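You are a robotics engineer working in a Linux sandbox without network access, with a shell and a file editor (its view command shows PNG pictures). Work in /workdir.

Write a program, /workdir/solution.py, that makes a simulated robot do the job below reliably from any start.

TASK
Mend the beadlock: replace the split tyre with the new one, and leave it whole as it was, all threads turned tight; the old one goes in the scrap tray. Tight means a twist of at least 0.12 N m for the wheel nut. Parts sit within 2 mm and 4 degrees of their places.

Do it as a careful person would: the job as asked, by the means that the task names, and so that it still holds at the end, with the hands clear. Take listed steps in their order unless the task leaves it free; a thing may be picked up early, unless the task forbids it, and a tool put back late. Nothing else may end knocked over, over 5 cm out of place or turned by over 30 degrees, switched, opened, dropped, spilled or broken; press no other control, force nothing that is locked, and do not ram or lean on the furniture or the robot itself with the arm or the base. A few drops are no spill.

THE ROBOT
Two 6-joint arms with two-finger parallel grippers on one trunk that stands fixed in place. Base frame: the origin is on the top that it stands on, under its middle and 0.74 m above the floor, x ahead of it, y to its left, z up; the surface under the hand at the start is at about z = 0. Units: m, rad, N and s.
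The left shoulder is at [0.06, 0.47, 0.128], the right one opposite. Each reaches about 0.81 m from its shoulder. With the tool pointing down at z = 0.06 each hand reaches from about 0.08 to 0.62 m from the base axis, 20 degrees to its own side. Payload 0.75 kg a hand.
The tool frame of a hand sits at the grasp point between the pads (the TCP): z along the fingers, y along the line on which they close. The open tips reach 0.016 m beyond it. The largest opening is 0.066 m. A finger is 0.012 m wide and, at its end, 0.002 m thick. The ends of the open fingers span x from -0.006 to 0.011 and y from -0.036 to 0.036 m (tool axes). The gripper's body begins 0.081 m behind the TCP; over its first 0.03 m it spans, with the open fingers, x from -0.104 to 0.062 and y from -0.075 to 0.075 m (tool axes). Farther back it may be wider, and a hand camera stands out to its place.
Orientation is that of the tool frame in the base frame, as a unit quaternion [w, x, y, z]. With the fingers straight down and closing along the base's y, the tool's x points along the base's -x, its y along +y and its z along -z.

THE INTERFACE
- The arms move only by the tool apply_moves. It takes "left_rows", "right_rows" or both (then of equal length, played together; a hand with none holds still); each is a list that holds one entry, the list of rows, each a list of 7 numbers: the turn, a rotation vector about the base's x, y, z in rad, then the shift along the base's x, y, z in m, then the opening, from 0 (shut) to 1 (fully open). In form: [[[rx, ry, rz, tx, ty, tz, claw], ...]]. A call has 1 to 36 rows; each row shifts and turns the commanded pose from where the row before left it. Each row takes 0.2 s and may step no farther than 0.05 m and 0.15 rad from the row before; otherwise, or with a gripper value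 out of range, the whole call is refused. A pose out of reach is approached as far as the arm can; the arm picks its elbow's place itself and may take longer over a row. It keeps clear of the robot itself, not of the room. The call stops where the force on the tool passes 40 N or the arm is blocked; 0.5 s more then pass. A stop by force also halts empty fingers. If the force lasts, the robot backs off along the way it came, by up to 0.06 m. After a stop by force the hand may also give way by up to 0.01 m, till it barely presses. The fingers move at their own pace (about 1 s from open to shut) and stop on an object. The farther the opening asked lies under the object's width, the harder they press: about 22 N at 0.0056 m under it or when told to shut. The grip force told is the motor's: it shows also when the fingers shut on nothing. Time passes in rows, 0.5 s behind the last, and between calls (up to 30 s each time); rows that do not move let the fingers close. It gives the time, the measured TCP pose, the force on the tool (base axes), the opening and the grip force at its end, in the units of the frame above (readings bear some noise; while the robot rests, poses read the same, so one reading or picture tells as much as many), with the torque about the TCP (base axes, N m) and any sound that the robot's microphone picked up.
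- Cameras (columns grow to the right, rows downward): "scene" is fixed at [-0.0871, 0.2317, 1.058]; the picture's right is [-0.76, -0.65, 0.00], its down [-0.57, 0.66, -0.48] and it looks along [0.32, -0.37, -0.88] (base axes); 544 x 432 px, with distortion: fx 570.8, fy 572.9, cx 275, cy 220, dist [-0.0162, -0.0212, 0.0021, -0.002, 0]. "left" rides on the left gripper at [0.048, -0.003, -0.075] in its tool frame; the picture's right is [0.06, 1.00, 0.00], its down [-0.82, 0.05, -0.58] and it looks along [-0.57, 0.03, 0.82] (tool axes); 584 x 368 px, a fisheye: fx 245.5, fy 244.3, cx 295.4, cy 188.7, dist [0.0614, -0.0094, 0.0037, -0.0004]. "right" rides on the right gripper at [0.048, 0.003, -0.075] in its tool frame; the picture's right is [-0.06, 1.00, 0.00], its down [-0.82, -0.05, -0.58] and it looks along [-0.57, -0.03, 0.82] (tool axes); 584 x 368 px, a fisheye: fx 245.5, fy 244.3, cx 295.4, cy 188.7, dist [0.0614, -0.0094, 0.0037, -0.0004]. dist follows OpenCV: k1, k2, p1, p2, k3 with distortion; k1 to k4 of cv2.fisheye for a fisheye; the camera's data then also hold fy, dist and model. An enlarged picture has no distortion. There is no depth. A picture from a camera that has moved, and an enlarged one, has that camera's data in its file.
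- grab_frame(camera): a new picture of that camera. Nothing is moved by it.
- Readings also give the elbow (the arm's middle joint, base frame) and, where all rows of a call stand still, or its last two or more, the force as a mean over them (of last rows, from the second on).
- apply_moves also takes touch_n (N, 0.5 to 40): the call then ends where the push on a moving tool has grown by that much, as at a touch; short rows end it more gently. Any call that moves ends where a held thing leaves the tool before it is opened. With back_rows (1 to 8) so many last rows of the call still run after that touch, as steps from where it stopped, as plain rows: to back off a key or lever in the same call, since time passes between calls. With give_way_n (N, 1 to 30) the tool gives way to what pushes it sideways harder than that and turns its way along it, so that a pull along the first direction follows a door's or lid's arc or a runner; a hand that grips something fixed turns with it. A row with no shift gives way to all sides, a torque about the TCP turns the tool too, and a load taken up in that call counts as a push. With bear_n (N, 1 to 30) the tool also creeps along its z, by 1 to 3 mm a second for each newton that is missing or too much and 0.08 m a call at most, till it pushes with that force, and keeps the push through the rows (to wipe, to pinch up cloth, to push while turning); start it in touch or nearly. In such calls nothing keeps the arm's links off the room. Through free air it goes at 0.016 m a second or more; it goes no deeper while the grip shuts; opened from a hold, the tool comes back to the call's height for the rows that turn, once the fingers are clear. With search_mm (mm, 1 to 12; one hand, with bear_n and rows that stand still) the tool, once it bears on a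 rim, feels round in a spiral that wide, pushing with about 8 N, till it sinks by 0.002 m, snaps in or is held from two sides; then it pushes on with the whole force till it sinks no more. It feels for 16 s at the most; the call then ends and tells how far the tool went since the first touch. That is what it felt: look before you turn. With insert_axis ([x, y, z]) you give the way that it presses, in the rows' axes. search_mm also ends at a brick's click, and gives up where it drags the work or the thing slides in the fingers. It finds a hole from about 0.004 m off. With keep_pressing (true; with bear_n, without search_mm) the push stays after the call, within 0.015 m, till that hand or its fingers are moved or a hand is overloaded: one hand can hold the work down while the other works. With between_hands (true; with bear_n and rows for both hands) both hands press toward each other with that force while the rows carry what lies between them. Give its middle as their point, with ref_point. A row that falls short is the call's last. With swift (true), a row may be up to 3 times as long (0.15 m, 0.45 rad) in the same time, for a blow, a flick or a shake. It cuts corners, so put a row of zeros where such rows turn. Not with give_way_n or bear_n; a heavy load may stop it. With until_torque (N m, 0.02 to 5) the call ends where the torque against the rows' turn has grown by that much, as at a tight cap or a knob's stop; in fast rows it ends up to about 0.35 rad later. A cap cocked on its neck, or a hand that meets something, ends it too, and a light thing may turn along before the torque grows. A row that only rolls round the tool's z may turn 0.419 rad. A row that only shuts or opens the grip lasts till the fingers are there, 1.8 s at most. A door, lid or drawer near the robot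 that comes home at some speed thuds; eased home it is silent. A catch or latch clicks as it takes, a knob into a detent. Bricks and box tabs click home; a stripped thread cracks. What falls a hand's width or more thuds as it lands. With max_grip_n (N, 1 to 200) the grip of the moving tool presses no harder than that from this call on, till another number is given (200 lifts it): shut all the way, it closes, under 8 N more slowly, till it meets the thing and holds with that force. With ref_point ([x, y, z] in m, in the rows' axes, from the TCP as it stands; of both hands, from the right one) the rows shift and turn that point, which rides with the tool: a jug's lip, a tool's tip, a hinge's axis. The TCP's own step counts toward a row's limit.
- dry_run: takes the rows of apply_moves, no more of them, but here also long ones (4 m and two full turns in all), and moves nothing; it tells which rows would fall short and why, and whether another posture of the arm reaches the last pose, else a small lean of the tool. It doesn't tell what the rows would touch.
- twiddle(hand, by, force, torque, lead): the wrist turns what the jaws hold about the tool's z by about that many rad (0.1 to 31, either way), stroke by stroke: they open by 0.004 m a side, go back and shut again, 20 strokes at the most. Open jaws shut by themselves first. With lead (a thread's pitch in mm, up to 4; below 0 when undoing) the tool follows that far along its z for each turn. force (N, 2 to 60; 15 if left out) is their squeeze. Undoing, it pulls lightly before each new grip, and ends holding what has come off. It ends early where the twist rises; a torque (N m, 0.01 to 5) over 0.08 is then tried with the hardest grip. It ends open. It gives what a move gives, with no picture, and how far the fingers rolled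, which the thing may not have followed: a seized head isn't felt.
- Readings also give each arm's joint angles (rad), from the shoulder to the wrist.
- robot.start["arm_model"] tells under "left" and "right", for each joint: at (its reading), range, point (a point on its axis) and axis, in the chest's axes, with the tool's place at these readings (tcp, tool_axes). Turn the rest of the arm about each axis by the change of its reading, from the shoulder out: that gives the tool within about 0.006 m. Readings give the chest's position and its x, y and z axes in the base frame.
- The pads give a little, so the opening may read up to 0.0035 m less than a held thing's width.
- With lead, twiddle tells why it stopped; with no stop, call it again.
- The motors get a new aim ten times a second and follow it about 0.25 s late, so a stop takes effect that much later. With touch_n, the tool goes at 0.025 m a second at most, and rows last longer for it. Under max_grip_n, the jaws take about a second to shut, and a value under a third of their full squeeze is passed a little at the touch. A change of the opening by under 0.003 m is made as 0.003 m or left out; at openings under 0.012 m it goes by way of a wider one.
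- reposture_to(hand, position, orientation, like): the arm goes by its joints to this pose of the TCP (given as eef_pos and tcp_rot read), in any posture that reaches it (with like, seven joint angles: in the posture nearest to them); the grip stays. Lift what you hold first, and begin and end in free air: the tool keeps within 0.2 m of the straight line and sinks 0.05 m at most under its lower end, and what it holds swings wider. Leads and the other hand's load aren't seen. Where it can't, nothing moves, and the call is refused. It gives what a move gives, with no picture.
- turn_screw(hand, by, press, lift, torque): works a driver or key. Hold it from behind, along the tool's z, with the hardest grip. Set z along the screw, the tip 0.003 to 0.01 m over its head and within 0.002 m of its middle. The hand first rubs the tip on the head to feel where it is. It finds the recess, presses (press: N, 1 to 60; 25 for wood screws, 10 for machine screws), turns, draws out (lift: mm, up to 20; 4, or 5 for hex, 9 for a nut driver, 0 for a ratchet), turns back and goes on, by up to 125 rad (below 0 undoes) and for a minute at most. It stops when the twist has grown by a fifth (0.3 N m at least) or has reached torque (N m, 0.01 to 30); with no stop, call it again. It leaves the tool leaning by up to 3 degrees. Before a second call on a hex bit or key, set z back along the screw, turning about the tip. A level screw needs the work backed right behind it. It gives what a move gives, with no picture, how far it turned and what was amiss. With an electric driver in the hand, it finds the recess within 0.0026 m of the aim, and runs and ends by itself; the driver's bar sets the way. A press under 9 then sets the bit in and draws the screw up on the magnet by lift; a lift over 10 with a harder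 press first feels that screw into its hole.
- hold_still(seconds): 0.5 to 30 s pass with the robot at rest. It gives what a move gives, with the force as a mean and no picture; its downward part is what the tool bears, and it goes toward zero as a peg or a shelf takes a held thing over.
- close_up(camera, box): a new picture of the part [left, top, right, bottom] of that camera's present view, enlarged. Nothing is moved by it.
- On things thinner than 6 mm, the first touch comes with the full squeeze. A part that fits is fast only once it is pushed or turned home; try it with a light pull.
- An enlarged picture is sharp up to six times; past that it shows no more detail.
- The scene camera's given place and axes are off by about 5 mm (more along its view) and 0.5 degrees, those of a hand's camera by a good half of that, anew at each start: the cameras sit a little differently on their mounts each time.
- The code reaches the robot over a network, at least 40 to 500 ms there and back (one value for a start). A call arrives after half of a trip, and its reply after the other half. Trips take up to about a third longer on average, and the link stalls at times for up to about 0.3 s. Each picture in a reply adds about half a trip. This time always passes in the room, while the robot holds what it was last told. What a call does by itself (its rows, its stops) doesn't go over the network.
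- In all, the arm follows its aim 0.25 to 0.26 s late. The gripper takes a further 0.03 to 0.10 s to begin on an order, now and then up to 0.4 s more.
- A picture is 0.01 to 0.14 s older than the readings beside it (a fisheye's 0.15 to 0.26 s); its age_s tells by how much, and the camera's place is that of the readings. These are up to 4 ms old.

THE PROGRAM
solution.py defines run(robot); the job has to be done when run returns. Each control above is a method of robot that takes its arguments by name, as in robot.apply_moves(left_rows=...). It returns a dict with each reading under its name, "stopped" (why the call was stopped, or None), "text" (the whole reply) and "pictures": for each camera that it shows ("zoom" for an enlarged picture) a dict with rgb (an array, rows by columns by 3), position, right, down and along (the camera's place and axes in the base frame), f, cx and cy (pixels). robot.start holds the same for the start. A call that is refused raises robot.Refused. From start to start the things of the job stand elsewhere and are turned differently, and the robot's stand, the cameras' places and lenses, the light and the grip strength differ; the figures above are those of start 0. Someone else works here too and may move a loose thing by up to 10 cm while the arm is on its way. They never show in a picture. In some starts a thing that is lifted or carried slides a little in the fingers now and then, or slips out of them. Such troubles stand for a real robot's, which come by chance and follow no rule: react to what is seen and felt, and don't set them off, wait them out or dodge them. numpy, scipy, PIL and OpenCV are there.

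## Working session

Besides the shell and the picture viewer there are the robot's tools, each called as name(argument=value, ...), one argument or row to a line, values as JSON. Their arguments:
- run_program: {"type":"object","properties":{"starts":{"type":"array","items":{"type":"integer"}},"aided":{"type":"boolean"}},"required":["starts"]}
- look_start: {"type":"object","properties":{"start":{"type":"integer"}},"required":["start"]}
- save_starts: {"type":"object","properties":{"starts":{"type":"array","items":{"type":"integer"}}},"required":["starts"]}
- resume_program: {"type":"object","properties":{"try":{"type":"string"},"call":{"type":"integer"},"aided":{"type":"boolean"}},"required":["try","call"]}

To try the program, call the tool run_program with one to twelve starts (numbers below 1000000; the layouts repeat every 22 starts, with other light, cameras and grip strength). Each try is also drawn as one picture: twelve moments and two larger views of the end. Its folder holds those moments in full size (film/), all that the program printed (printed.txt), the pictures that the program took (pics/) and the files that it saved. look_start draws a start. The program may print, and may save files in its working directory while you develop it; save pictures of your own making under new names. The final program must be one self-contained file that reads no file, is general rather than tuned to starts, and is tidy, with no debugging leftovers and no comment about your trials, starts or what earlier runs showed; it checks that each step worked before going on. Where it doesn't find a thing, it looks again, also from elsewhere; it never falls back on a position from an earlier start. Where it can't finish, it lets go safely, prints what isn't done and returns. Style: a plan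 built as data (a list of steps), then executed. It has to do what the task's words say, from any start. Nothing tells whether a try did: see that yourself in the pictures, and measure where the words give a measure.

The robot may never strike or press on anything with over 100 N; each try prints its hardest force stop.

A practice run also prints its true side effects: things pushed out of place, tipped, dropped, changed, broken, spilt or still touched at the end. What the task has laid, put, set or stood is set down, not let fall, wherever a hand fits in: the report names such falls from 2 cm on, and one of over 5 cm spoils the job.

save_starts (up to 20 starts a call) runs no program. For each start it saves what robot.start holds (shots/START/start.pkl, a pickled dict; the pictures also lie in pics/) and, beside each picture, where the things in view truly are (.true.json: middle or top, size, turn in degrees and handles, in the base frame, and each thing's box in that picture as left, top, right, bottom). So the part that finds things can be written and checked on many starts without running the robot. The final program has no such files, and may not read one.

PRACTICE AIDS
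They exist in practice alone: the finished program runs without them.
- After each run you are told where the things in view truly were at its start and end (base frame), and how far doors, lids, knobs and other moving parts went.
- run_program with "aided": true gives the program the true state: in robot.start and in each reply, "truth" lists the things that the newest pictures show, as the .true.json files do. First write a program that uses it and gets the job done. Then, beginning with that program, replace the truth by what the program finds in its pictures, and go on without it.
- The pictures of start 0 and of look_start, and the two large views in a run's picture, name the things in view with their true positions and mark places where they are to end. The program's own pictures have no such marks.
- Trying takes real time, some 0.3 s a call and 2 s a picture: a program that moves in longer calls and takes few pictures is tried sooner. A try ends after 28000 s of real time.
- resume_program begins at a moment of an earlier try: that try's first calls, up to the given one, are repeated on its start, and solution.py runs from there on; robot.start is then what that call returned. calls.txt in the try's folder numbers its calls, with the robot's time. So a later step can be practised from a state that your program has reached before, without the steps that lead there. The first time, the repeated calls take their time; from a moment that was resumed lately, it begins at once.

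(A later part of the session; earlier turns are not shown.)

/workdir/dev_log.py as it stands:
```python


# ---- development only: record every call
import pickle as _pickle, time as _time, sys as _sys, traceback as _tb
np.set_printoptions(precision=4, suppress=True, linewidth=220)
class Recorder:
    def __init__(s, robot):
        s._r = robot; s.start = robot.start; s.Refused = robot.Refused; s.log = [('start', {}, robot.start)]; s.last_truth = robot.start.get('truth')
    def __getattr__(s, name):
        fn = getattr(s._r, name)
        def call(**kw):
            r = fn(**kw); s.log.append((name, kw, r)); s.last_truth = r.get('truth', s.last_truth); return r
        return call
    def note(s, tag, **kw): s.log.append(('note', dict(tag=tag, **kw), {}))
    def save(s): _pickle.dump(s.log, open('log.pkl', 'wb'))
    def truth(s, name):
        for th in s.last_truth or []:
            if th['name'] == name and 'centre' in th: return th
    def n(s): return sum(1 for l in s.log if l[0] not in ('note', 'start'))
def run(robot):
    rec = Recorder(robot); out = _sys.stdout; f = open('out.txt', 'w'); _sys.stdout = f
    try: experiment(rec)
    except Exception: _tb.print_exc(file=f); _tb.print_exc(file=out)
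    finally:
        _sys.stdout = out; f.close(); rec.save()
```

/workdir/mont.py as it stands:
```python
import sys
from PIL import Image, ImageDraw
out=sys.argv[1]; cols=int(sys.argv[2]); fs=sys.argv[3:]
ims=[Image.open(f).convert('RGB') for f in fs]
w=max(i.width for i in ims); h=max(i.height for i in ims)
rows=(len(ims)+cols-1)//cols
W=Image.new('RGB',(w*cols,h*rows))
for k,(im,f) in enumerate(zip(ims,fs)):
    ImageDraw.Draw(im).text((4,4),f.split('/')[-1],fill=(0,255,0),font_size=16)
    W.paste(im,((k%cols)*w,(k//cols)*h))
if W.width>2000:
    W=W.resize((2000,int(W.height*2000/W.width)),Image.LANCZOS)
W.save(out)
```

```bash
cd /workdir; d=runs/009_start0; grep -v '^left_' $d/out.txt | cut -c1-330; python3 mont.py tmp/a.png 4 $(ls $d/pics/*zoom.png | tail -n +7 | head -12)
```

```text
189 0.8 [ 0.3526 -0.1517] [ 0.    0.09  0.04 -2.1  -0.73  0.06] [ 0.0037 -0.087   0.1121]
165 0.78 [ 0.352  -0.1533] [ 0.    0.13  0.01 -2.11 -0.71  0.73] [-1.6305 -0.4092 -0.1737]
159 0.78 [ 0.3524 -0.1542] [ 0.    0.13  0.12 -2.19 -0.73  0.48] [-2.3971 -0.1105 -0.4956]
120 0.56 [ 0.3525 -0.1535] [ 0.    0.33 -0.11 -2.08 -0.58  5.93] [-2.133  -0.1614 -0.7712]
112 0.52 [ 0.3521 -0.1539] [ 0.    0.18  0.1  -2.06 -0.68  5.8 ] [-2.2264 -0.2795 -0.8233]
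178 0.77 [ 0.3521 -0.1538] [ 0.    0.2   0.06 -2.06 -0.64  5.8 ] [-2.2501 -0.2632 -0.7378]
nut gripped 34 tcp [ 352.6 -153.7  104.3] w 0.0267 21.8 F [3.1, 2.6, 1.5] None [('wheel nut', [0.347, -0.15, 0.094], -90.0, 0)]
fingers rolled: -3.683
strokes: 4 | ['stopped', 'text', 'time', 'fingers rolled', 'strokes', 'truth', 'pictures']
twiddle yaw -2.48 37 tcp [ 352.1 -152.1   76.6] w 0.066 0.0 F [3.0, 2.2, 2.1] None [('wheel nut', [0.347, -0.15, 0.095], 99.0, 0)]
time: 128.3
right_eef_pos: [0.3465, -0.1485, 0.0785]
right_tcp_rot: [0.002, 0.93, 0.368, -0.008]
right_force: [3.0, 2.2, 2.1]
right_mean force: [1.62, 1.55, 1.05]
right_ft_torque: [-0.16, 0.23, -0.03]
right_gripper_width: 0.066
right_grip_force: 0.0
right_joint angles: [0.841, 0.34, 0.0, 1.616, 0.003, 1.203, -3.054]
right_elbow: [0.164, -0.3541, 0.3912]
chest position: [0.0, 0.0, 0.128]
chest axes: [[1.0, 0.0, 0.0], [0.0, 1.0, 0.0], [0.0, 0.0, 1.0]]
fingers rolled: -3.683
strokes: 4
fingers rolled: -0.052
strokes: 3
stopped: the arm has no room for the strokes | ['stopped', 'text', 'time', 'fingers rolled', 'strokes', 'truth', 'pictures']
twiddle yaw -2.94 39 tcp [ 352.1 -151.9   62.3] w 0.0567 12.5 F [1.2, 0.6, 8.2] the arm has no room for the strokes [('wheel nut', [0.347, -0.15, 0.095], 99.0, 0)]
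fingers rolled: -2.374
strokes: 3 | ['stopped', 'text', 'time', 'fingers rolled', 'strokes', 'truth', 'pictures']
twiddle yaw -2.95 41 tcp [ 347.  -153.8   43.1] w 0.0657 0.1 F [3.4, 3.4, 1.7] None [('wheel nut', [0.347, -0.15, 0.095], 99.0, 0)]
fingers rolled: -1.1
strokes: 4 | ['stopped', 'text', 'time', 'fingers rolled', 'strokes', 'truth', 'pictures']
twiddle yaw -2.38 43 tcp [ 350.9 -151.5   29.3] w 0.0657 0.0 F [0.5, 0.3, 0.6] None [('wheel nut', [0.347, -0.15, 0.095], 137.0, 0)]
fingers rolled: -2.758
strokes: 3
stopped: the arm has no room for the strokes | ['stopped', 'text', 'time', 'fingers rolled', 'strokes', 'truth', 'pictures']
twiddle yaw -2.42 45 tcp [ 350.1 -156.7   30.5] w 0.0505 13.9 F [-5.3, -6.9, 0.0] the arm has no room for the strokes [('wheel nut', [0.347, -0.15, 0.095], 134.0, 0)]
fingers rolled: -2.827
strokes: 4 | ['stopped', 'text', 'time', 'fingers rolled', 'strokes', 'truth', 'pictures']
twiddle yaw -2.37 47 tcp [ 349.5 -157.7   30.7] w 0.0657 0.0 F [3.5, 4.4, 0.8] None [('wheel nut', [0.347, -0.15, 0.095], -152.0, 0)]
fingers rolled: -1.484
strokes: 4
stopped: the arm has no room for the strokes | ['stopped', 'text', 'time', 'fingers rolled', 'strokes', 'truth', 'pictures']
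twiddle yaw 2.98 49 tcp [ 352.1 -156.3   30.1] w 0.0508 22.3 F [2.7, 2.7, 2.9] the arm has no room for the strokes [('wheel nut', [0.347, -0.15, 0.095], -99.0, 0)]
fingers rolled: -1.815
strokes: 5 | ['stopped', 'text', 'time', 'fingers rolled', 'strokes', 'truth', 'pictures']
twiddle yaw -2.58 51 tcp [ 350.7 -157.    33.6] w 0.066 0.1 F [1.0, 0.4, 1.3] None [('wheel nut', [0.347, -0.15, 0.095], -95.0, 0)]
```

View /workdir/tmp/a.png

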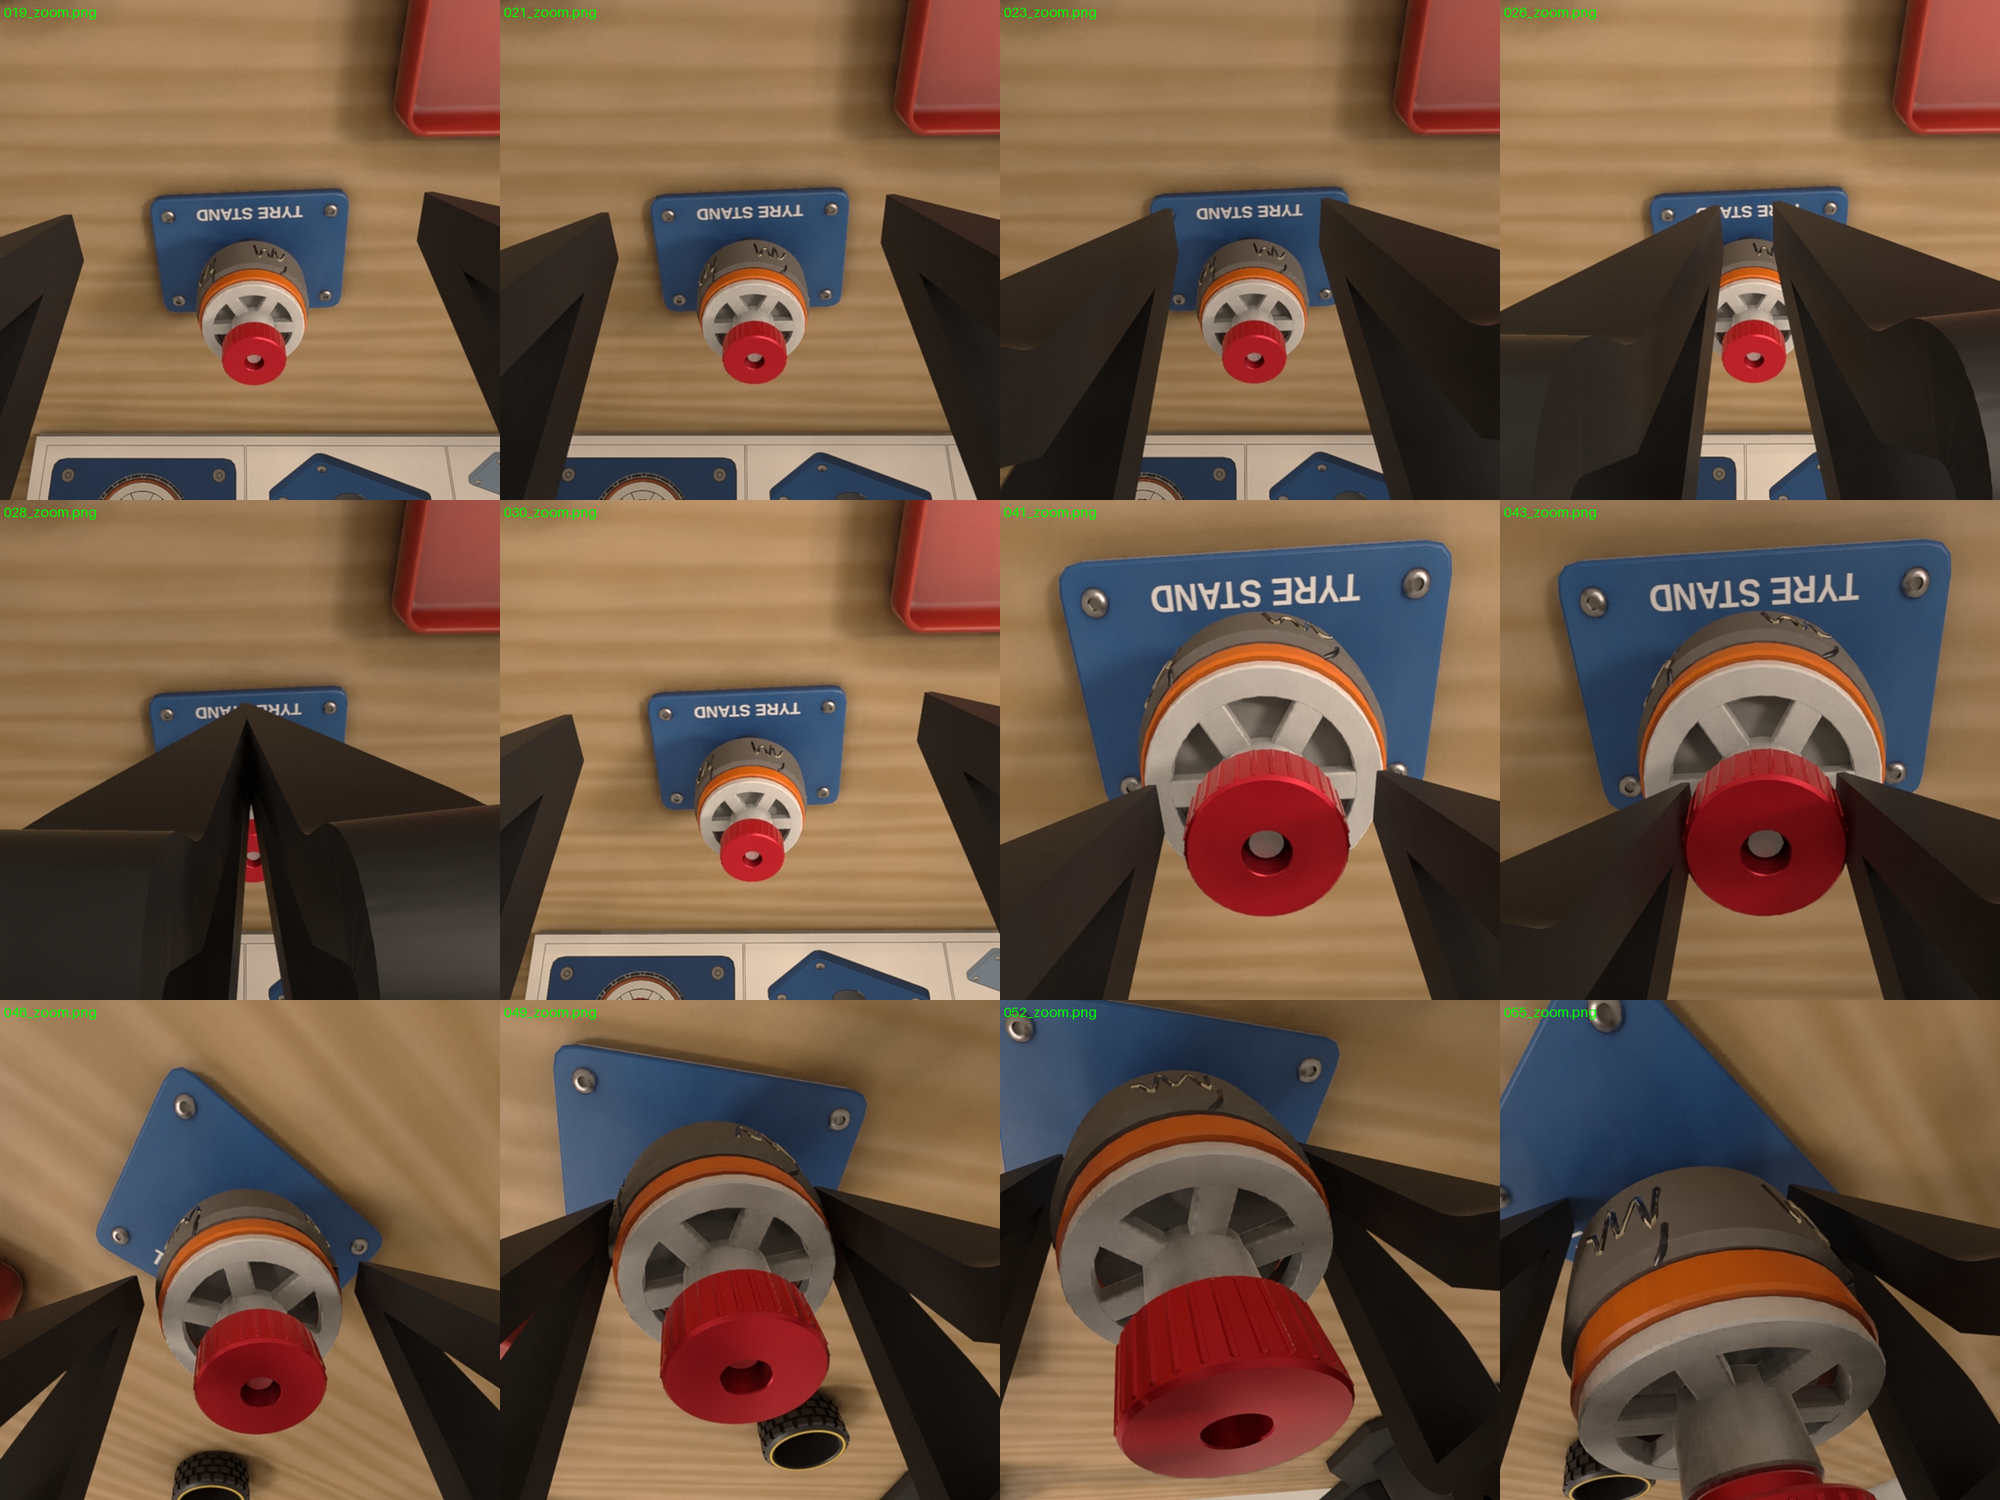

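```bash
cd /workdir && ls && cat build.sh && cat src/10_geometry.py src/20_arm.py
```

```text
__pycache__
an1.py
an2.py
an3.py
an4.py
ba0.py
ba1.py
ba2.py
build.sh
core.py
dev_log.py
devview.py
exp.py
lib0.py
mont.py
pics
runs
shots
solution.py
src
start0
t1.py
tmp
#!/bin/bash
# dev build: all sources + experiment + recorder
cat src/[0-8]*.py > solution.py; echo >> solution.py; cat ${1:-exp.py} dev_log.py >> solution.py; python3 -m py_compile solution.py && echo built
import cv2
import numpy as np
from scipy.optimize import least_squares
from scipy.spatial.transform import Rotation

MM = 0.001
DEG = np.pi / 180
UP = np.array([0.0, 0.0, 1.0])


# ---------------------------------------------------------------- geometry

def frame(position=(0, 0, 0), turn=(0, 0, 0)):
    """A 4x4 pose from a position and a rotation vector or matrix."""
    pose = np.eye(4)
    turn = np.asarray(turn, float)
    pose[:3, :3] = turn if turn.ndim == 2 else cv2.Rodrigues(turn)[0]
    pose[:3, 3] = position
    return pose


def inverse(pose):
    return frame(-pose[:3, :3].T @ pose[:3, 3], pose[:3, :3].T)


def apply(pose, points):
    return np.asarray(points, float) @ pose[:3, :3].T + pose[:3, 3]


def shifted(pose, shift):
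    return frame(pose[:3, 3] + shift, pose[:3, :3])


def offset(start, end):
    """Shift and rotation vector, in world axes, that take one pose to another."""
    turn = Rotation.from_matrix(end[:3, :3] @ start[:3, :3].T).as_rotvec()
    return np.r_[end[:3, 3] - start[:3, 3], turn]


def moved(pose, step):
    """The inverse of offset: the pose after that shift and turn."""
    return frame(pose[:3, 3] + step[:3], frame(turn=step[3:])[:3, :3] @ pose[:3, :3])


def hand_down(position, yaw):
    """Tool pose with the fingers straight down; at yaw 0 they close along y."""
    return frame(position, (0, 0, yaw)) @ frame(turn=np.diag([-1.0, 1.0, -1.0]))


def yaw_of(tool):
    return np.arctan2(-tool[0, 1], tool[1, 1])


def lean(pose):
    """Angle between the pose's z axis and the vertical, either way up."""
    return np.arccos(min(1.0, abs(pose[2, 2])))


def wrap(angle, period=2 * np.pi):
    return (angle + period / 2) % period - period / 2


def norm(vector):
    return np.linalg.norm(vector, axis=-1)


def ramp(value, zero, one):
    return np.clip((value - zero) / (one - zero), 0, 1)


class Chain:
    """The right arm's kinematics, over its six real joints."""
    JOINTS = [0, 1, 3, 4, 5, 6]

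    def __init__(self, start):
        model = start["arm_model"]["right"]
        chest = np.array(start["chest position"])
        self.home = np.array(model["at"])[self.JOINTS]
        self.limits = np.array(model["range"])[self.JOINTS]
        self.points = np.array(model["point"])[self.JOINTS] + chest
        self.axes = np.array(model["axis"])[self.JOINTS]
        self.axes /= norm(self.axes)[:, None]
        tool_axes = Rotation.from_matrix(np.array(model["tool_axes"]).T).as_matrix()
        self.tool = frame(np.array(model["tcp"]) + chest, tool_axes)

    def forward(self, q):
        """Tool pose and Jacobian."""
        pose, axes, points = np.eye(4), [], []
        for axis, point, angle in zip(self.axes, self.points, q - self.home):
            axes.append(pose[:3, :3] @ axis)
            points.append(apply(pose, point))
            turn = cv2.Rodrigues(axis * angle)[0]
            pose = pose @ frame(point - turn @ point, turn)
        pose = pose @ self.tool
        axes = np.array(axes)
        return pose, np.vstack([np.cross(axes, pose[:3, 3] - np.array(points)).T, axes.T])

    def pose(self, q):
        return self.forward(q)[0]

    def solve(self, target, q):
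        """Joint angles near q that reach the target."""
        for _ in range(40):
            pose, jacobian = self.forward(q)
            error = offset(pose, target)
            if np.abs(error).max() < 1e-6:
                break
            step = np.linalg.solve(jacobian.T @ jacobian + 1e-6 * np.eye(6), jacobian.T @ error)
            q = q + step * min(1.0, 0.3 / np.abs(step).max())
        return q


# ---------------------------------------------------------------- the arm

OPEN_WIDTH = 66 * MM
TIP_REACH = 16 * MM


class Arm:
    """Moves the right hand to true poses.

    Each joint rests anywhere within a friction band round its aim. The band's middle and half
    width are learned while moving; a joint is aimed at the band's edge while it has to move and
    at the middle to rest. `zero` holds the joints' errors as found with the hand camera.
    """
    STIFFNESS = np.array([80.0, 80.0, 80.0, 10.0, 10.0, 10.0])
    HALF_BAND = np.array([2.5, 15, 10, 4, 5, 3]) * 1e-3
    SCATTER = np.array([1.0, 1.5, 1.5, 2, 2.5, 3]) * 1e-3

    def __init__(self, robot):
        self.robot = robot
        self.chain = Chain(robot.start)
        self.zero = np.zeros(6)
        self.claw = min(1.0, robot.start["right_gripper_width"] / OPEN_WIDTH)
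        self.band = np.stack([np.zeros(6), self.HALF_BAND], axis=1)
        self.doubt = np.array([np.diag([(0.6 * h + 3e-3) ** 2, (0.3 * h) ** 2]) for h in self.HALF_BAND])
        self.read(robot.start)
        self.aim = self.q.copy()

    def read(self, reply):
        """Take in a reply; the tool's pose refines the coarser joint readings."""
        self.reply = reply
        self.width = reply["right_gripper_width"]
        w, x, y, z = reply["right_tcp_rot"]
        told = frame(reply["right_eef_pos"], Rotation.from_quat([x, y, z, w]).as_matrix())
        q = np.array(reply["right_joint angles"])[Chain.JOINTS]
        pose, jacobian = self.chain.forward(q)
        weight = np.array([12, 12, 12, 1, 1, 1.0])
        self.q = q + np.linalg.lstsq(np.vstack([jacobian * weight[:, None], np.eye(6)]),
                                     np.r_[offset(pose, told) * weight, np.zeros(6)], rcond=None)[0]

    @property
    def pose(self):
        return self.chain.pose(self.q + self.zero)

    def joints_for(self, target, near=None):
        return self.chain.solve(target, (self.q if near is None else near) + self.zero) - self.zero

    def lost_aim(self):
        """The robot has set its aim anew: take the joints to rest in their bands' middles."""
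        self.aim = self.q + self.band[:, 0]
        self.doubt[:, 0, 0] += (0.6 * self.HALF_BAND + 2e-3) ** 2

    def play(self, aims, claw=None, **options):
        """Send joint aims as rows; returns why the robot stopped, if it did."""
        self.claw = self.claw if claw is None else float(np.clip(claw, 0, 1))
        rows, pose = [], self.chain.pose(self.aim)
        for aim in aims:
            following = self.chain.pose(aim)
            step = offset(pose, following)
            parts = int(max(norm(step[:3]) / 0.049, norm(step[3:]) / 0.148)) + 1
            rows += [[float(v) for v in np.r_[step[3:], step[:3]] / parts] + [self.claw]] * parts
            pose = following
        for first in range(0, len(rows), 36):
            self.read(self.robot.apply_moves(right_rows=[rows[first:first + 36]], **options))
            if self.reply["stopped"]:
                self.lost_aim()
                return self.reply["stopped"]
        self.aim = aims[-1].copy()
        return None

    def line(self, targets, speed):
        """Joint angles, one set a row, along straight lines through the targets."""
        path, pose = [self.q], self.pose
        for target in targets:
            step = offset(pose, target)
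            count = int(max(norm(step[:3]) / (0.2 * speed), norm(step[3:]) / 0.12)) + 1
            for k in range(1, count + 1):
                path.append(self.joints_for(moved(pose, step * k / count), path[-1]))
            pose = target

    def follow(self, path, learn=True, claw=None):
        """Lead the joints along the path against their friction, then let them rest."""
        middle, half = self.band.T
        steps = np.diff(path, axis=0)
        ahead = path[np.minimum(np.arange(len(steps)) + 4, len(steps))] - path[:-1]
        sense = np.zeros_like(steps)
        for k in range(len(steps)):
            before = sense[k - 1] if k else np.zeros(6)
            travel = ahead[k] if k else np.where(np.abs(ahead[0]) > 4e-4, ahead[0], 0)
            sense[k] = np.where(np.abs(travel) > 4e-4, np.sign(travel), before)
        aims = [path[0] + middle + 0.8 * half * sense[0]]
        aims += list(path[1:] + middle + half * sense)
        aims += [aims[-1]] * 2 + [path[-1] + middle]
        stopped = self.play(aims, claw)
        if learn and not stopped:
            self.learn(path, sense[-1])
        return stopped

    def learn(self, path, sense):
        """A Kalman step on each joint's band from how far it fell short."""
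        travel = np.abs(np.diff(path, axis=0)).sum(axis=0).max()
        for j in np.flatnonzero(sense):
            self.doubt[j] += np.diag([1.0, 0.3]) * ((0.02 * travel) ** 2 + 0.5e-3 ** 2)
            edge = np.array([1.0, sense[j]])
            short = path[-1, j] - self.q[j]
            if short * sense[j] > 0 and abs(self.q[j] - path[0, j]) < 0.3 * abs(path[-1, j] - path[0, j]):
                short += sense[j] * (0.08 * self.band[j, 1] + 0.5e-3)
            gain = self.doubt[j] @ edge / (edge @ self.doubt[j] @ edge + self.SCATTER[j] ** 2)
            self.band[j] += gain * short
            self.band[j, 1] = np.clip(self.band[j, 1], 0.3 * self.HALF_BAND[j], 2.2 * self.HALF_BAND[j])
            self.doubt[j] -= np.outer(gain, edge @ self.doubt[j])

    def move(self, *targets, speed=0.15, learn=True, claw=None):
        return self.follow(self.line(targets, speed), learn, claw)

    def settle(self, target, within=0.4 * MM, tries=5):
        """Small moves till the fingertips are that near their place; returns the miss."""
        tips = (0, 0, TIP_REACH)
        for attempt in range(tries + 1):
            error = offset(self.pose, target)
            miss = apply(target, tips) - apply(self.pose, tips)
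            askew = norm(error[3:5]) > 0.6 * DEG or abs(error[5]) > 1.2 * DEG
            if attempt == tries or (norm(miss * (1, 1, 0.6)) < within and not askew):
                break
            if askew:
                goal = self.joints_for(target)
            else:
                jacobian = self.chain.forward(self.q + self.zero)[1]
                goal = self.q + np.r_[np.linalg.solve(jacobian[:3, :3], miss), 0, 0, 0]
            if self.follow(np.array([self.q, goal])):
                break
        return norm(miss)

    def grip(self, width):
        self.play([self.aim], width / OPEN_WIDTH)
        return self.width
```

```bash
cd /workdir && cat src/30_camera.py src/40_edges.py src/50_shapes.py src/60_eye.py
```

```text
# ---------------------------------------------------------------- pictures

class Picture:
    """A picture, its lens, and `pose`: where its camera stood in the world."""

    def __init__(self, data):
        self.rgb = data["rgb"]
        self.focal = np.array([data["f"], data.get("fy", data["f"])])
        self.centre = np.array([data["cx"], data["cy"]])
        self.model = data.get("model")
        self.dist = np.array(data.get("dist", []), float)
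        axes = np.array([data["right"], data["down"], data["along"]]).T
        self.pose = frame(data["position"], Rotation.from_matrix(axes).as_matrix())
        self.smooth = cv2.GaussianBlur(self.rgb.astype(np.float32), (0, 0), 0.8)
        self.cast = np.zeros(3)

    def project(self, points):
        """Pixels of world points; points that the lens can't see land far outside."""
        x, y, z = np.moveaxis(apply(inverse(self.pose), points), -1, 0)
        if self.model == "fisheye":
            radius = np.hypot(x, y) + 1e-12
            angle = np.arctan2(radius, z)
            scale = angle * np.polyval([*self.dist[::-1], 1], angle ** 2) / radius
            x, y, seen = x * scale, y * scale, angle < 1.08
        else:
            x, y = x / np.maximum(z, 1e-6), y / np.maximum(z, 1e-6)
            seen = z > 0
            if self.model == "radial":
                k1, k2, p1, p2, k3 = self.dist
                r2 = np.minimum(x * x + y * y, 1.0)
                gain = 1 + r2 * (k1 + r2 * (k2 + r2 * k3))
                x, y = (x * gain + 2 * p1 * x * y + p2 * (r2 + 2 * x * x),
                        y * gain + 2 * p2 * x * y + p1 * (r2 + 2 * y * y))
        return np.where(seen[..., None], np.clip(np.stack([x, y], -1) * self.focal + self.centre, -9e3, 9e3), -9e3)

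    def shows(self, pixels, margin=1):
        height, width = self.rgb.shape[:2]
        return ((pixels >= margin) & (pixels <= (width - 1 - margin, height - 1 - margin))).all(axis=-1)

    def sample(self, pixels):
        """Colours at a grid (rows by columns by 2) of pixels."""
        return cv2.remap(self.smooth, pixels.astype(np.float32), None, cv2.INTER_LINEAR,
                         borderMode=cv2.BORDER_REPLICATE)

    def tones(self, colours):
        """Redness, blueness and lightness, on log scales on which the wooden top is zero."""
        return np.moveaxis(log_tones(colours) - self.cast, -1, 0)


def log_tones(colours):
    red, green, blue = np.moveaxis(np.log(colours + 4.0), -1, 0)
    return np.stack([red - green, blue - green, np.log(colours.mean(axis=-1) + 4.0)], -1)


def wood_cast(picture):
    """The tones of the wooden top: the commonest brownish colour."""
    tones = log_tones(picture.smooth[::3, ::3]).reshape(-1, 3)
    warmth = tones[:, 0] - tones[:, 1]
    brown = tones[(warmth > 0.25) & (warmth < 0.8) & (tones[:, 1] < -0.12) & (tones[:, 2] > 3.9)]
    return np.median(brown if len(brown) > 100 else tones, axis=0)


MATERIALS = {
    "blue": lambda r, b, l: ramp(b - r, 0.7, 0.95) * ramp(-r, 0.25, 0.4),
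    "wood": lambda r, b, l: ramp(abs(b - r), 0.34, 0.2) * ramp(abs(r), 0.25, 0.15) * ramp(l, -1.2, -0.9),
    "red": lambda r, b, l: ramp(r, 0.45, 0.75) * ramp(b, -0.15, 0.1),
    "orange": lambda r, b, l: ramp(r, 0.15, 0.3) * ramp(b, -0.15, -0.4),
    "yellow": lambda r, b, l: ramp(b, -0.15, -0.35) * ramp(r, 0.2, 0.1),
    "white": lambda r, b, l: ramp(b - r, 0.2, 0.3) * ramp(b - r, 0.85, 0.7) * ramp(l, -0.5, -0.1),
    "grey": lambda r, b, l: ramp(b - r, 0.12, 0.24) * ramp(b - r, 0.85, 0.7) * ramp(l, -1.2, -0.9),
    "black": lambda r, b, l: ramp(l, -0.45, -0.75) * ramp(abs(b - r - 0.4), 0.55, 0.4),
    "any": lambda r, b, l: np.ones_like(r),
}


def likeness(materials, tones):
    """How much the tones look like one of the materials, or with '-' in front like none of them."""
    value = np.max([MATERIALS[name](*tones) for name in materials.lstrip("-").split()], axis=0)
    return 1 - value if materials.startswith("-") else value


# ---------------------------------------------------------------- fitting shapes to edges

class Edges:
    """Points on edges of a body, each with its outward direction and the materials on its sides."""

    def __init__(self, points, outward, inside, outside, weight=1.0):
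        self.points, self.outward = np.array(points, float), np.array(outward, float)
        self.inside, self.outside, self.weight = inside, outside, weight


def around(count):
    angles = (np.arange(count) + 0.5) * 2 * np.pi / count
    return np.stack([np.cos(angles), np.sin(angles), np.zeros(count)], axis=1)


def outline(eye, corners, spokes):
    """Of the (radius, height) corners of a profile, the one that stands out most in each direction."""
    radius, height = np.array(corners, float).T * MM
    slope = (radius[None] - (spokes @ eye)[:, None]) / np.maximum(eye[2] - height, 1e-3)[None]
    best = slope.argmax(axis=1)
    return spokes * radius[best, None] + UP * height[best, None]


def rim(eye, corners, inside, outside=None, side=0, weight=1.0, centre=(0, 0, 0)):
    """The outline of a turned shape; side 1 keeps the half toward the eye and -1 the other."""
    eye = eye - centre
    radius = max(r for r, _ in corners)
    spokes = around(int(12 + 2.4 * radius))
    if side:
        spokes = spokes[side * (spokes @ eye - radius * MM) > 4 * MM]
    return Edges(outline(eye, corners, spokes) + centre, spokes, inside, outside or "-" + inside, weight)


def hidden(points, eye, pose, solids, margin):
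    """Which points a body's tubes (inner and outer radius, foot and top, in mm) hide from the eye."""
    points, eye = apply(inverse(pose), points), apply(inverse(pose), eye)
    ray = eye - points
    rise = np.where(np.abs(ray[:, 2]) > 1e-9, ray[:, 2], 1e-9)
    nearest = -(points[:, :2] * ray[:, :2]).sum(axis=1) / ((ray[:, :2] ** 2).sum(axis=1) + 1e-12)
    covered = np.zeros(len(points), bool)
    for inner, outer, foot, top in np.array(solids, float).reshape(-1, 4) * MM:
        ends = np.clip((np.array([[foot + 0.3 * MM], [top - 0.3 * MM]]) - points[:, 2]) / rise, 0, 1)
        enter, leave = ends.min(axis=0), ends.max(axis=0)
        radii = [norm(points[:, :2] + ray[:, :2] * t[:, None]) for t in (enter, leave, np.clip(nearest, enter, leave))]
        covered |= (leave > enter) & (radii[2] < outer + margin) & (np.maximum(*radii[:2]) > inner - margin)
    return covered


def find_edges(picture, edges, pose, reach, bodies):
    """Search across each edge point, `reach` pixels either way.

    Returns the matched points, the pixels found, the edge normals, and how many were looked for.
    """
    points = apply(pose, edges.points)
    pixels = picture.project(points)
    keep = picture.shows(pixels, 4)
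    for body, solids, margin in bodies:
        keep &= ~hidden(points, picture.pose[:3, 3], body, solids, margin)
    if not keep.any():
        return np.zeros((0, 3)), np.zeros((0, 2)), np.zeros((0, 2)), 0
    points, pixels, outward = points[keep], pixels[keep], edges.outward[keep] @ pose[:3, :3].T
    along = picture.project(points + 1e-4 * np.cross(pose[:3, 2], outward)) - pixels
    normals = along[:, ::-1] * (1, -1) / (norm(along)[:, None] + 1e-12)
    normals *= np.sign(((picture.project(points + 1e-4 * outward) - pixels) * normals).sum(axis=1))[:, None]

    gap = 3
    steps = np.arange(-reach - gap, reach + gap + 1.0)
    grid = pixels[:, None] + steps[None, :, None] * normals[:, None]
    colours = picture.sample(grid)
    tones, valid = picture.tones(colours), picture.shows(grid)
    inner, outer = slice(0, -2 * gap), slice(2 * gap, None)
    sides = (likeness(edges.inside, tones) * valid)[:, inner] * (likeness(edges.outside, tones) * valid)[:, outer]
    change = colours[:, outer] - colours[:, inner]
    slope = ((colours[:, gap + 1:1 - gap] - colours[:, gap - 1:-1 - gap]) * change).sum(axis=-1) / (norm(change) + 1e-6)
    peak = np.zeros_like(slope, bool)
    peak[:, 1:-1] = (slope[:, 1:-1] >= slope[:, :-2]) & (slope[:, 1:-1] > slope[:, 2:])
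    quality = sides * peak * ramp(slope, 3, 12)
    best = (quality * slope.clip(0) ** 0.5 * np.exp(-0.7 * (steps[gap:-gap] / reach) ** 2)).argmax(axis=1)
    rows = np.flatnonzero(quality[np.arange(len(best)), best] > 0.3)
    best = best[rows]
    before, top, after = (slope[rows, best + k] for k in (-1, 0, 1))
    place = steps[best + gap] + 0.5 * (before - after) / (before - 2 * top + after - 1e-9)
    return edges.points[keep][rows], pixels[rows] + place[:, None] * normals[rows], normals[rows], int(keep.sum())


class Fit:
    """A fitted pose, its information matrix, and the share of the visible edge points that agree."""

    def __init__(self, pose, information=np.zeros((6, 6)), count=0, share=0.0):
        self.pose, self.information, self.count, self.share = pose, information, count, share


def fit_shape(picture, shape, guess, doubt, reaches, others=(), start=None):
    """Fit a shape's pose to its edges. `doubt` is the guess's spread in shift and turn (world axes)."""
    pose = guess if start is None else start
    prior = np.diag(1 / np.array(doubt, float) ** 2)
    for reach in reaches:
        eye = apply(inverse(pose), picture.pose[:3, 3])
        bodies = [(pose, shape.solids, -0.4 * MM)] + [(at, solids, 1.5 * MM) for at, solids in others]
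        groups = shape.edges(eye)
        found = [find_edges(picture, edges, pose, reach, bodies) for edges in groups]
        points, pixels, normals = (np.concatenate([f[k] for f in found]) for k in range(3))
        weights = np.concatenate([np.full(len(f[0]), edges.weight) for f, edges in zip(found, groups)])
        if len(points) < 12:
            return Fit(pose)
        for width in np.geomspace(reach, max(0.8, reach / 8), 5):
            def misses(at):
                return ((picture.project(apply(at, points)) - pixels) * normals).sum(axis=1)
            miss = misses(pose)
            slopes = np.stack([misses(moved(pose, step)) - miss for step in np.eye(6) * 1e-5], axis=1) / 1e-5
            weighted = slopes.T * weights / (1 + (miss / width) ** 2) ** 2 / max(1.0, 0.3 * reach) ** 2
            information = weighted @ slopes
            pose = moved(pose, -np.linalg.solve(information + prior, weighted @ miss + prior @ offset(guess, pose)))
    count = int((np.abs(misses(pose)) < 1.5).sum())
    return Fit(pose, information, count, count / sum(f[3] for f in found))


# ---------------------------------------------------------------- the things

PLATE = np.array([37.9, 55.0])


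def plate_edges(eye):
    groups = []
    for axis in (0, 1):
        for sign in (1, -1):
            outward = np.eye(3)[axis] * sign
            line = np.linspace(-1, 1, int(PLATE[1 - axis] / 1.8))[:, None] * np.eye(3)[1 - axis] * (PLATE[1 - axis] - 8) * MM
            corner = outline(eye, [(PLATE[axis], 0), (PLATE[axis], 7.3)], outward[None])
            groups.append((line + corner, np.tile(outward, (len(line), 1))))
    border = Edges(*map(np.concatenate, zip(*groups)), "blue", "wood")
    screws = [rim(eye, [(3.9, 8.0)], "-blue", "blue", weight=0.4, centre=np.array([x, y, 0]) * MM)
              for x in (-28.25, 28.25) for y in (-45.35, 45.35)]
    return [border] + screws


class Stand:
    solids = [(0, 28.5, 39, 65), (0, 26, 65, 73), (0, 24.5, 73, 77), (0, 14, 87, 101.5), (0, 12, 8, 39)]

    def edges(self, eye):
        return plate_edges(eye) + [rim(eye, [(13.95, 87), (13.95, 101.4)], "red"),
                                   rim(eye, [(26, 65)], "orange", side=1)]


# ---------------------------------------------------------------- the hand camera

class Eye:
    """The right hand's camera. It calibrates its mount and the arm's joints on the tyre stand."""

    def __init__(self, robot, arm):
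        self.robot, self.arm = robot, arm
        self.wide = Picture(robot.start["pictures"]["right"])
        self.told_mount = inverse(arm.pose) @ self.wide.pose
        self.mount = self.told_mount
        self.cast = wood_cast(self.wide)
        self.sightings = []

    def adopt(self, data):
        picture = Picture(data)
        self.arm.q = picture.q = self.arm.chain.solve(picture.pose @ inverse(self.told_mount), self.arm.q)
        picture.pose, picture.cast = self.arm.pose @ self.mount, self.cast
        return picture

    def frame(self):
        return self.adopt(self.robot.grab_frame(camera="right")["pictures"]["right"])

    def zoom(self, points, margin=8):
        """An enlarged picture that holds these world points."""
        self.wide.pose = self.arm.pose @ self.mount
        size = np.array(self.wide.rgb.shape[1::-1])
        pixels = np.clip(self.wide.project(points), 0, size)
        low, high = pixels.min(axis=0), pixels.max(axis=0)
        half = np.clip((high - low).max() / 2 + margin, 45, 140)
        middle = np.clip((low + high) / 2, half, size - half)
        box = [int(v) for v in np.r_[middle - half, middle + half]]
        return self.adopt(self.robot.close_up(camera="right", box=box)["pictures"]["zoom"])

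    def calibrate(self, picture, seen):
        """Add a sighting of the stand and refit; returns the stand's pose."""
        self.sightings.append((picture.q, inverse(picture.pose) @ seen))
        spread = np.r_[np.array([1.2, 1, 1, 3, 3, 4]) * DEG, [2.5 * MM] * 3, [0.25 * DEG] * 3, 1, 1, 1]
        hub = frame((0, 0, 70 * MM))

        def unpack(x):
            return x[:6], self.told_mount @ frame(x[6:9], x[9:12]), frame((x[12], x[13], 0), (0, 0, x[14]))

        def misses(x):
            zero, mount, stand = unpack(x)
            errors = [offset(stand @ hub, self.arm.chain.pose(q + zero) @ mount @ relative @ hub)
                      for q, relative in self.sightings]
            return np.r_[np.ravel(errors / np.repeat([0.7 * MM, 0.12 * DEG], 3)), x / spread]

        start = np.r_[self.arm.zero, np.zeros(6), seen[:2, 3], np.arctan2(seen[1, 0], seen[0, 0])]
        result = least_squares(misses, start, x_scale=np.minimum(spread, 0.02))
        self.arm.zero, self.mount, stand = unpack(result.x)
        return stand
```

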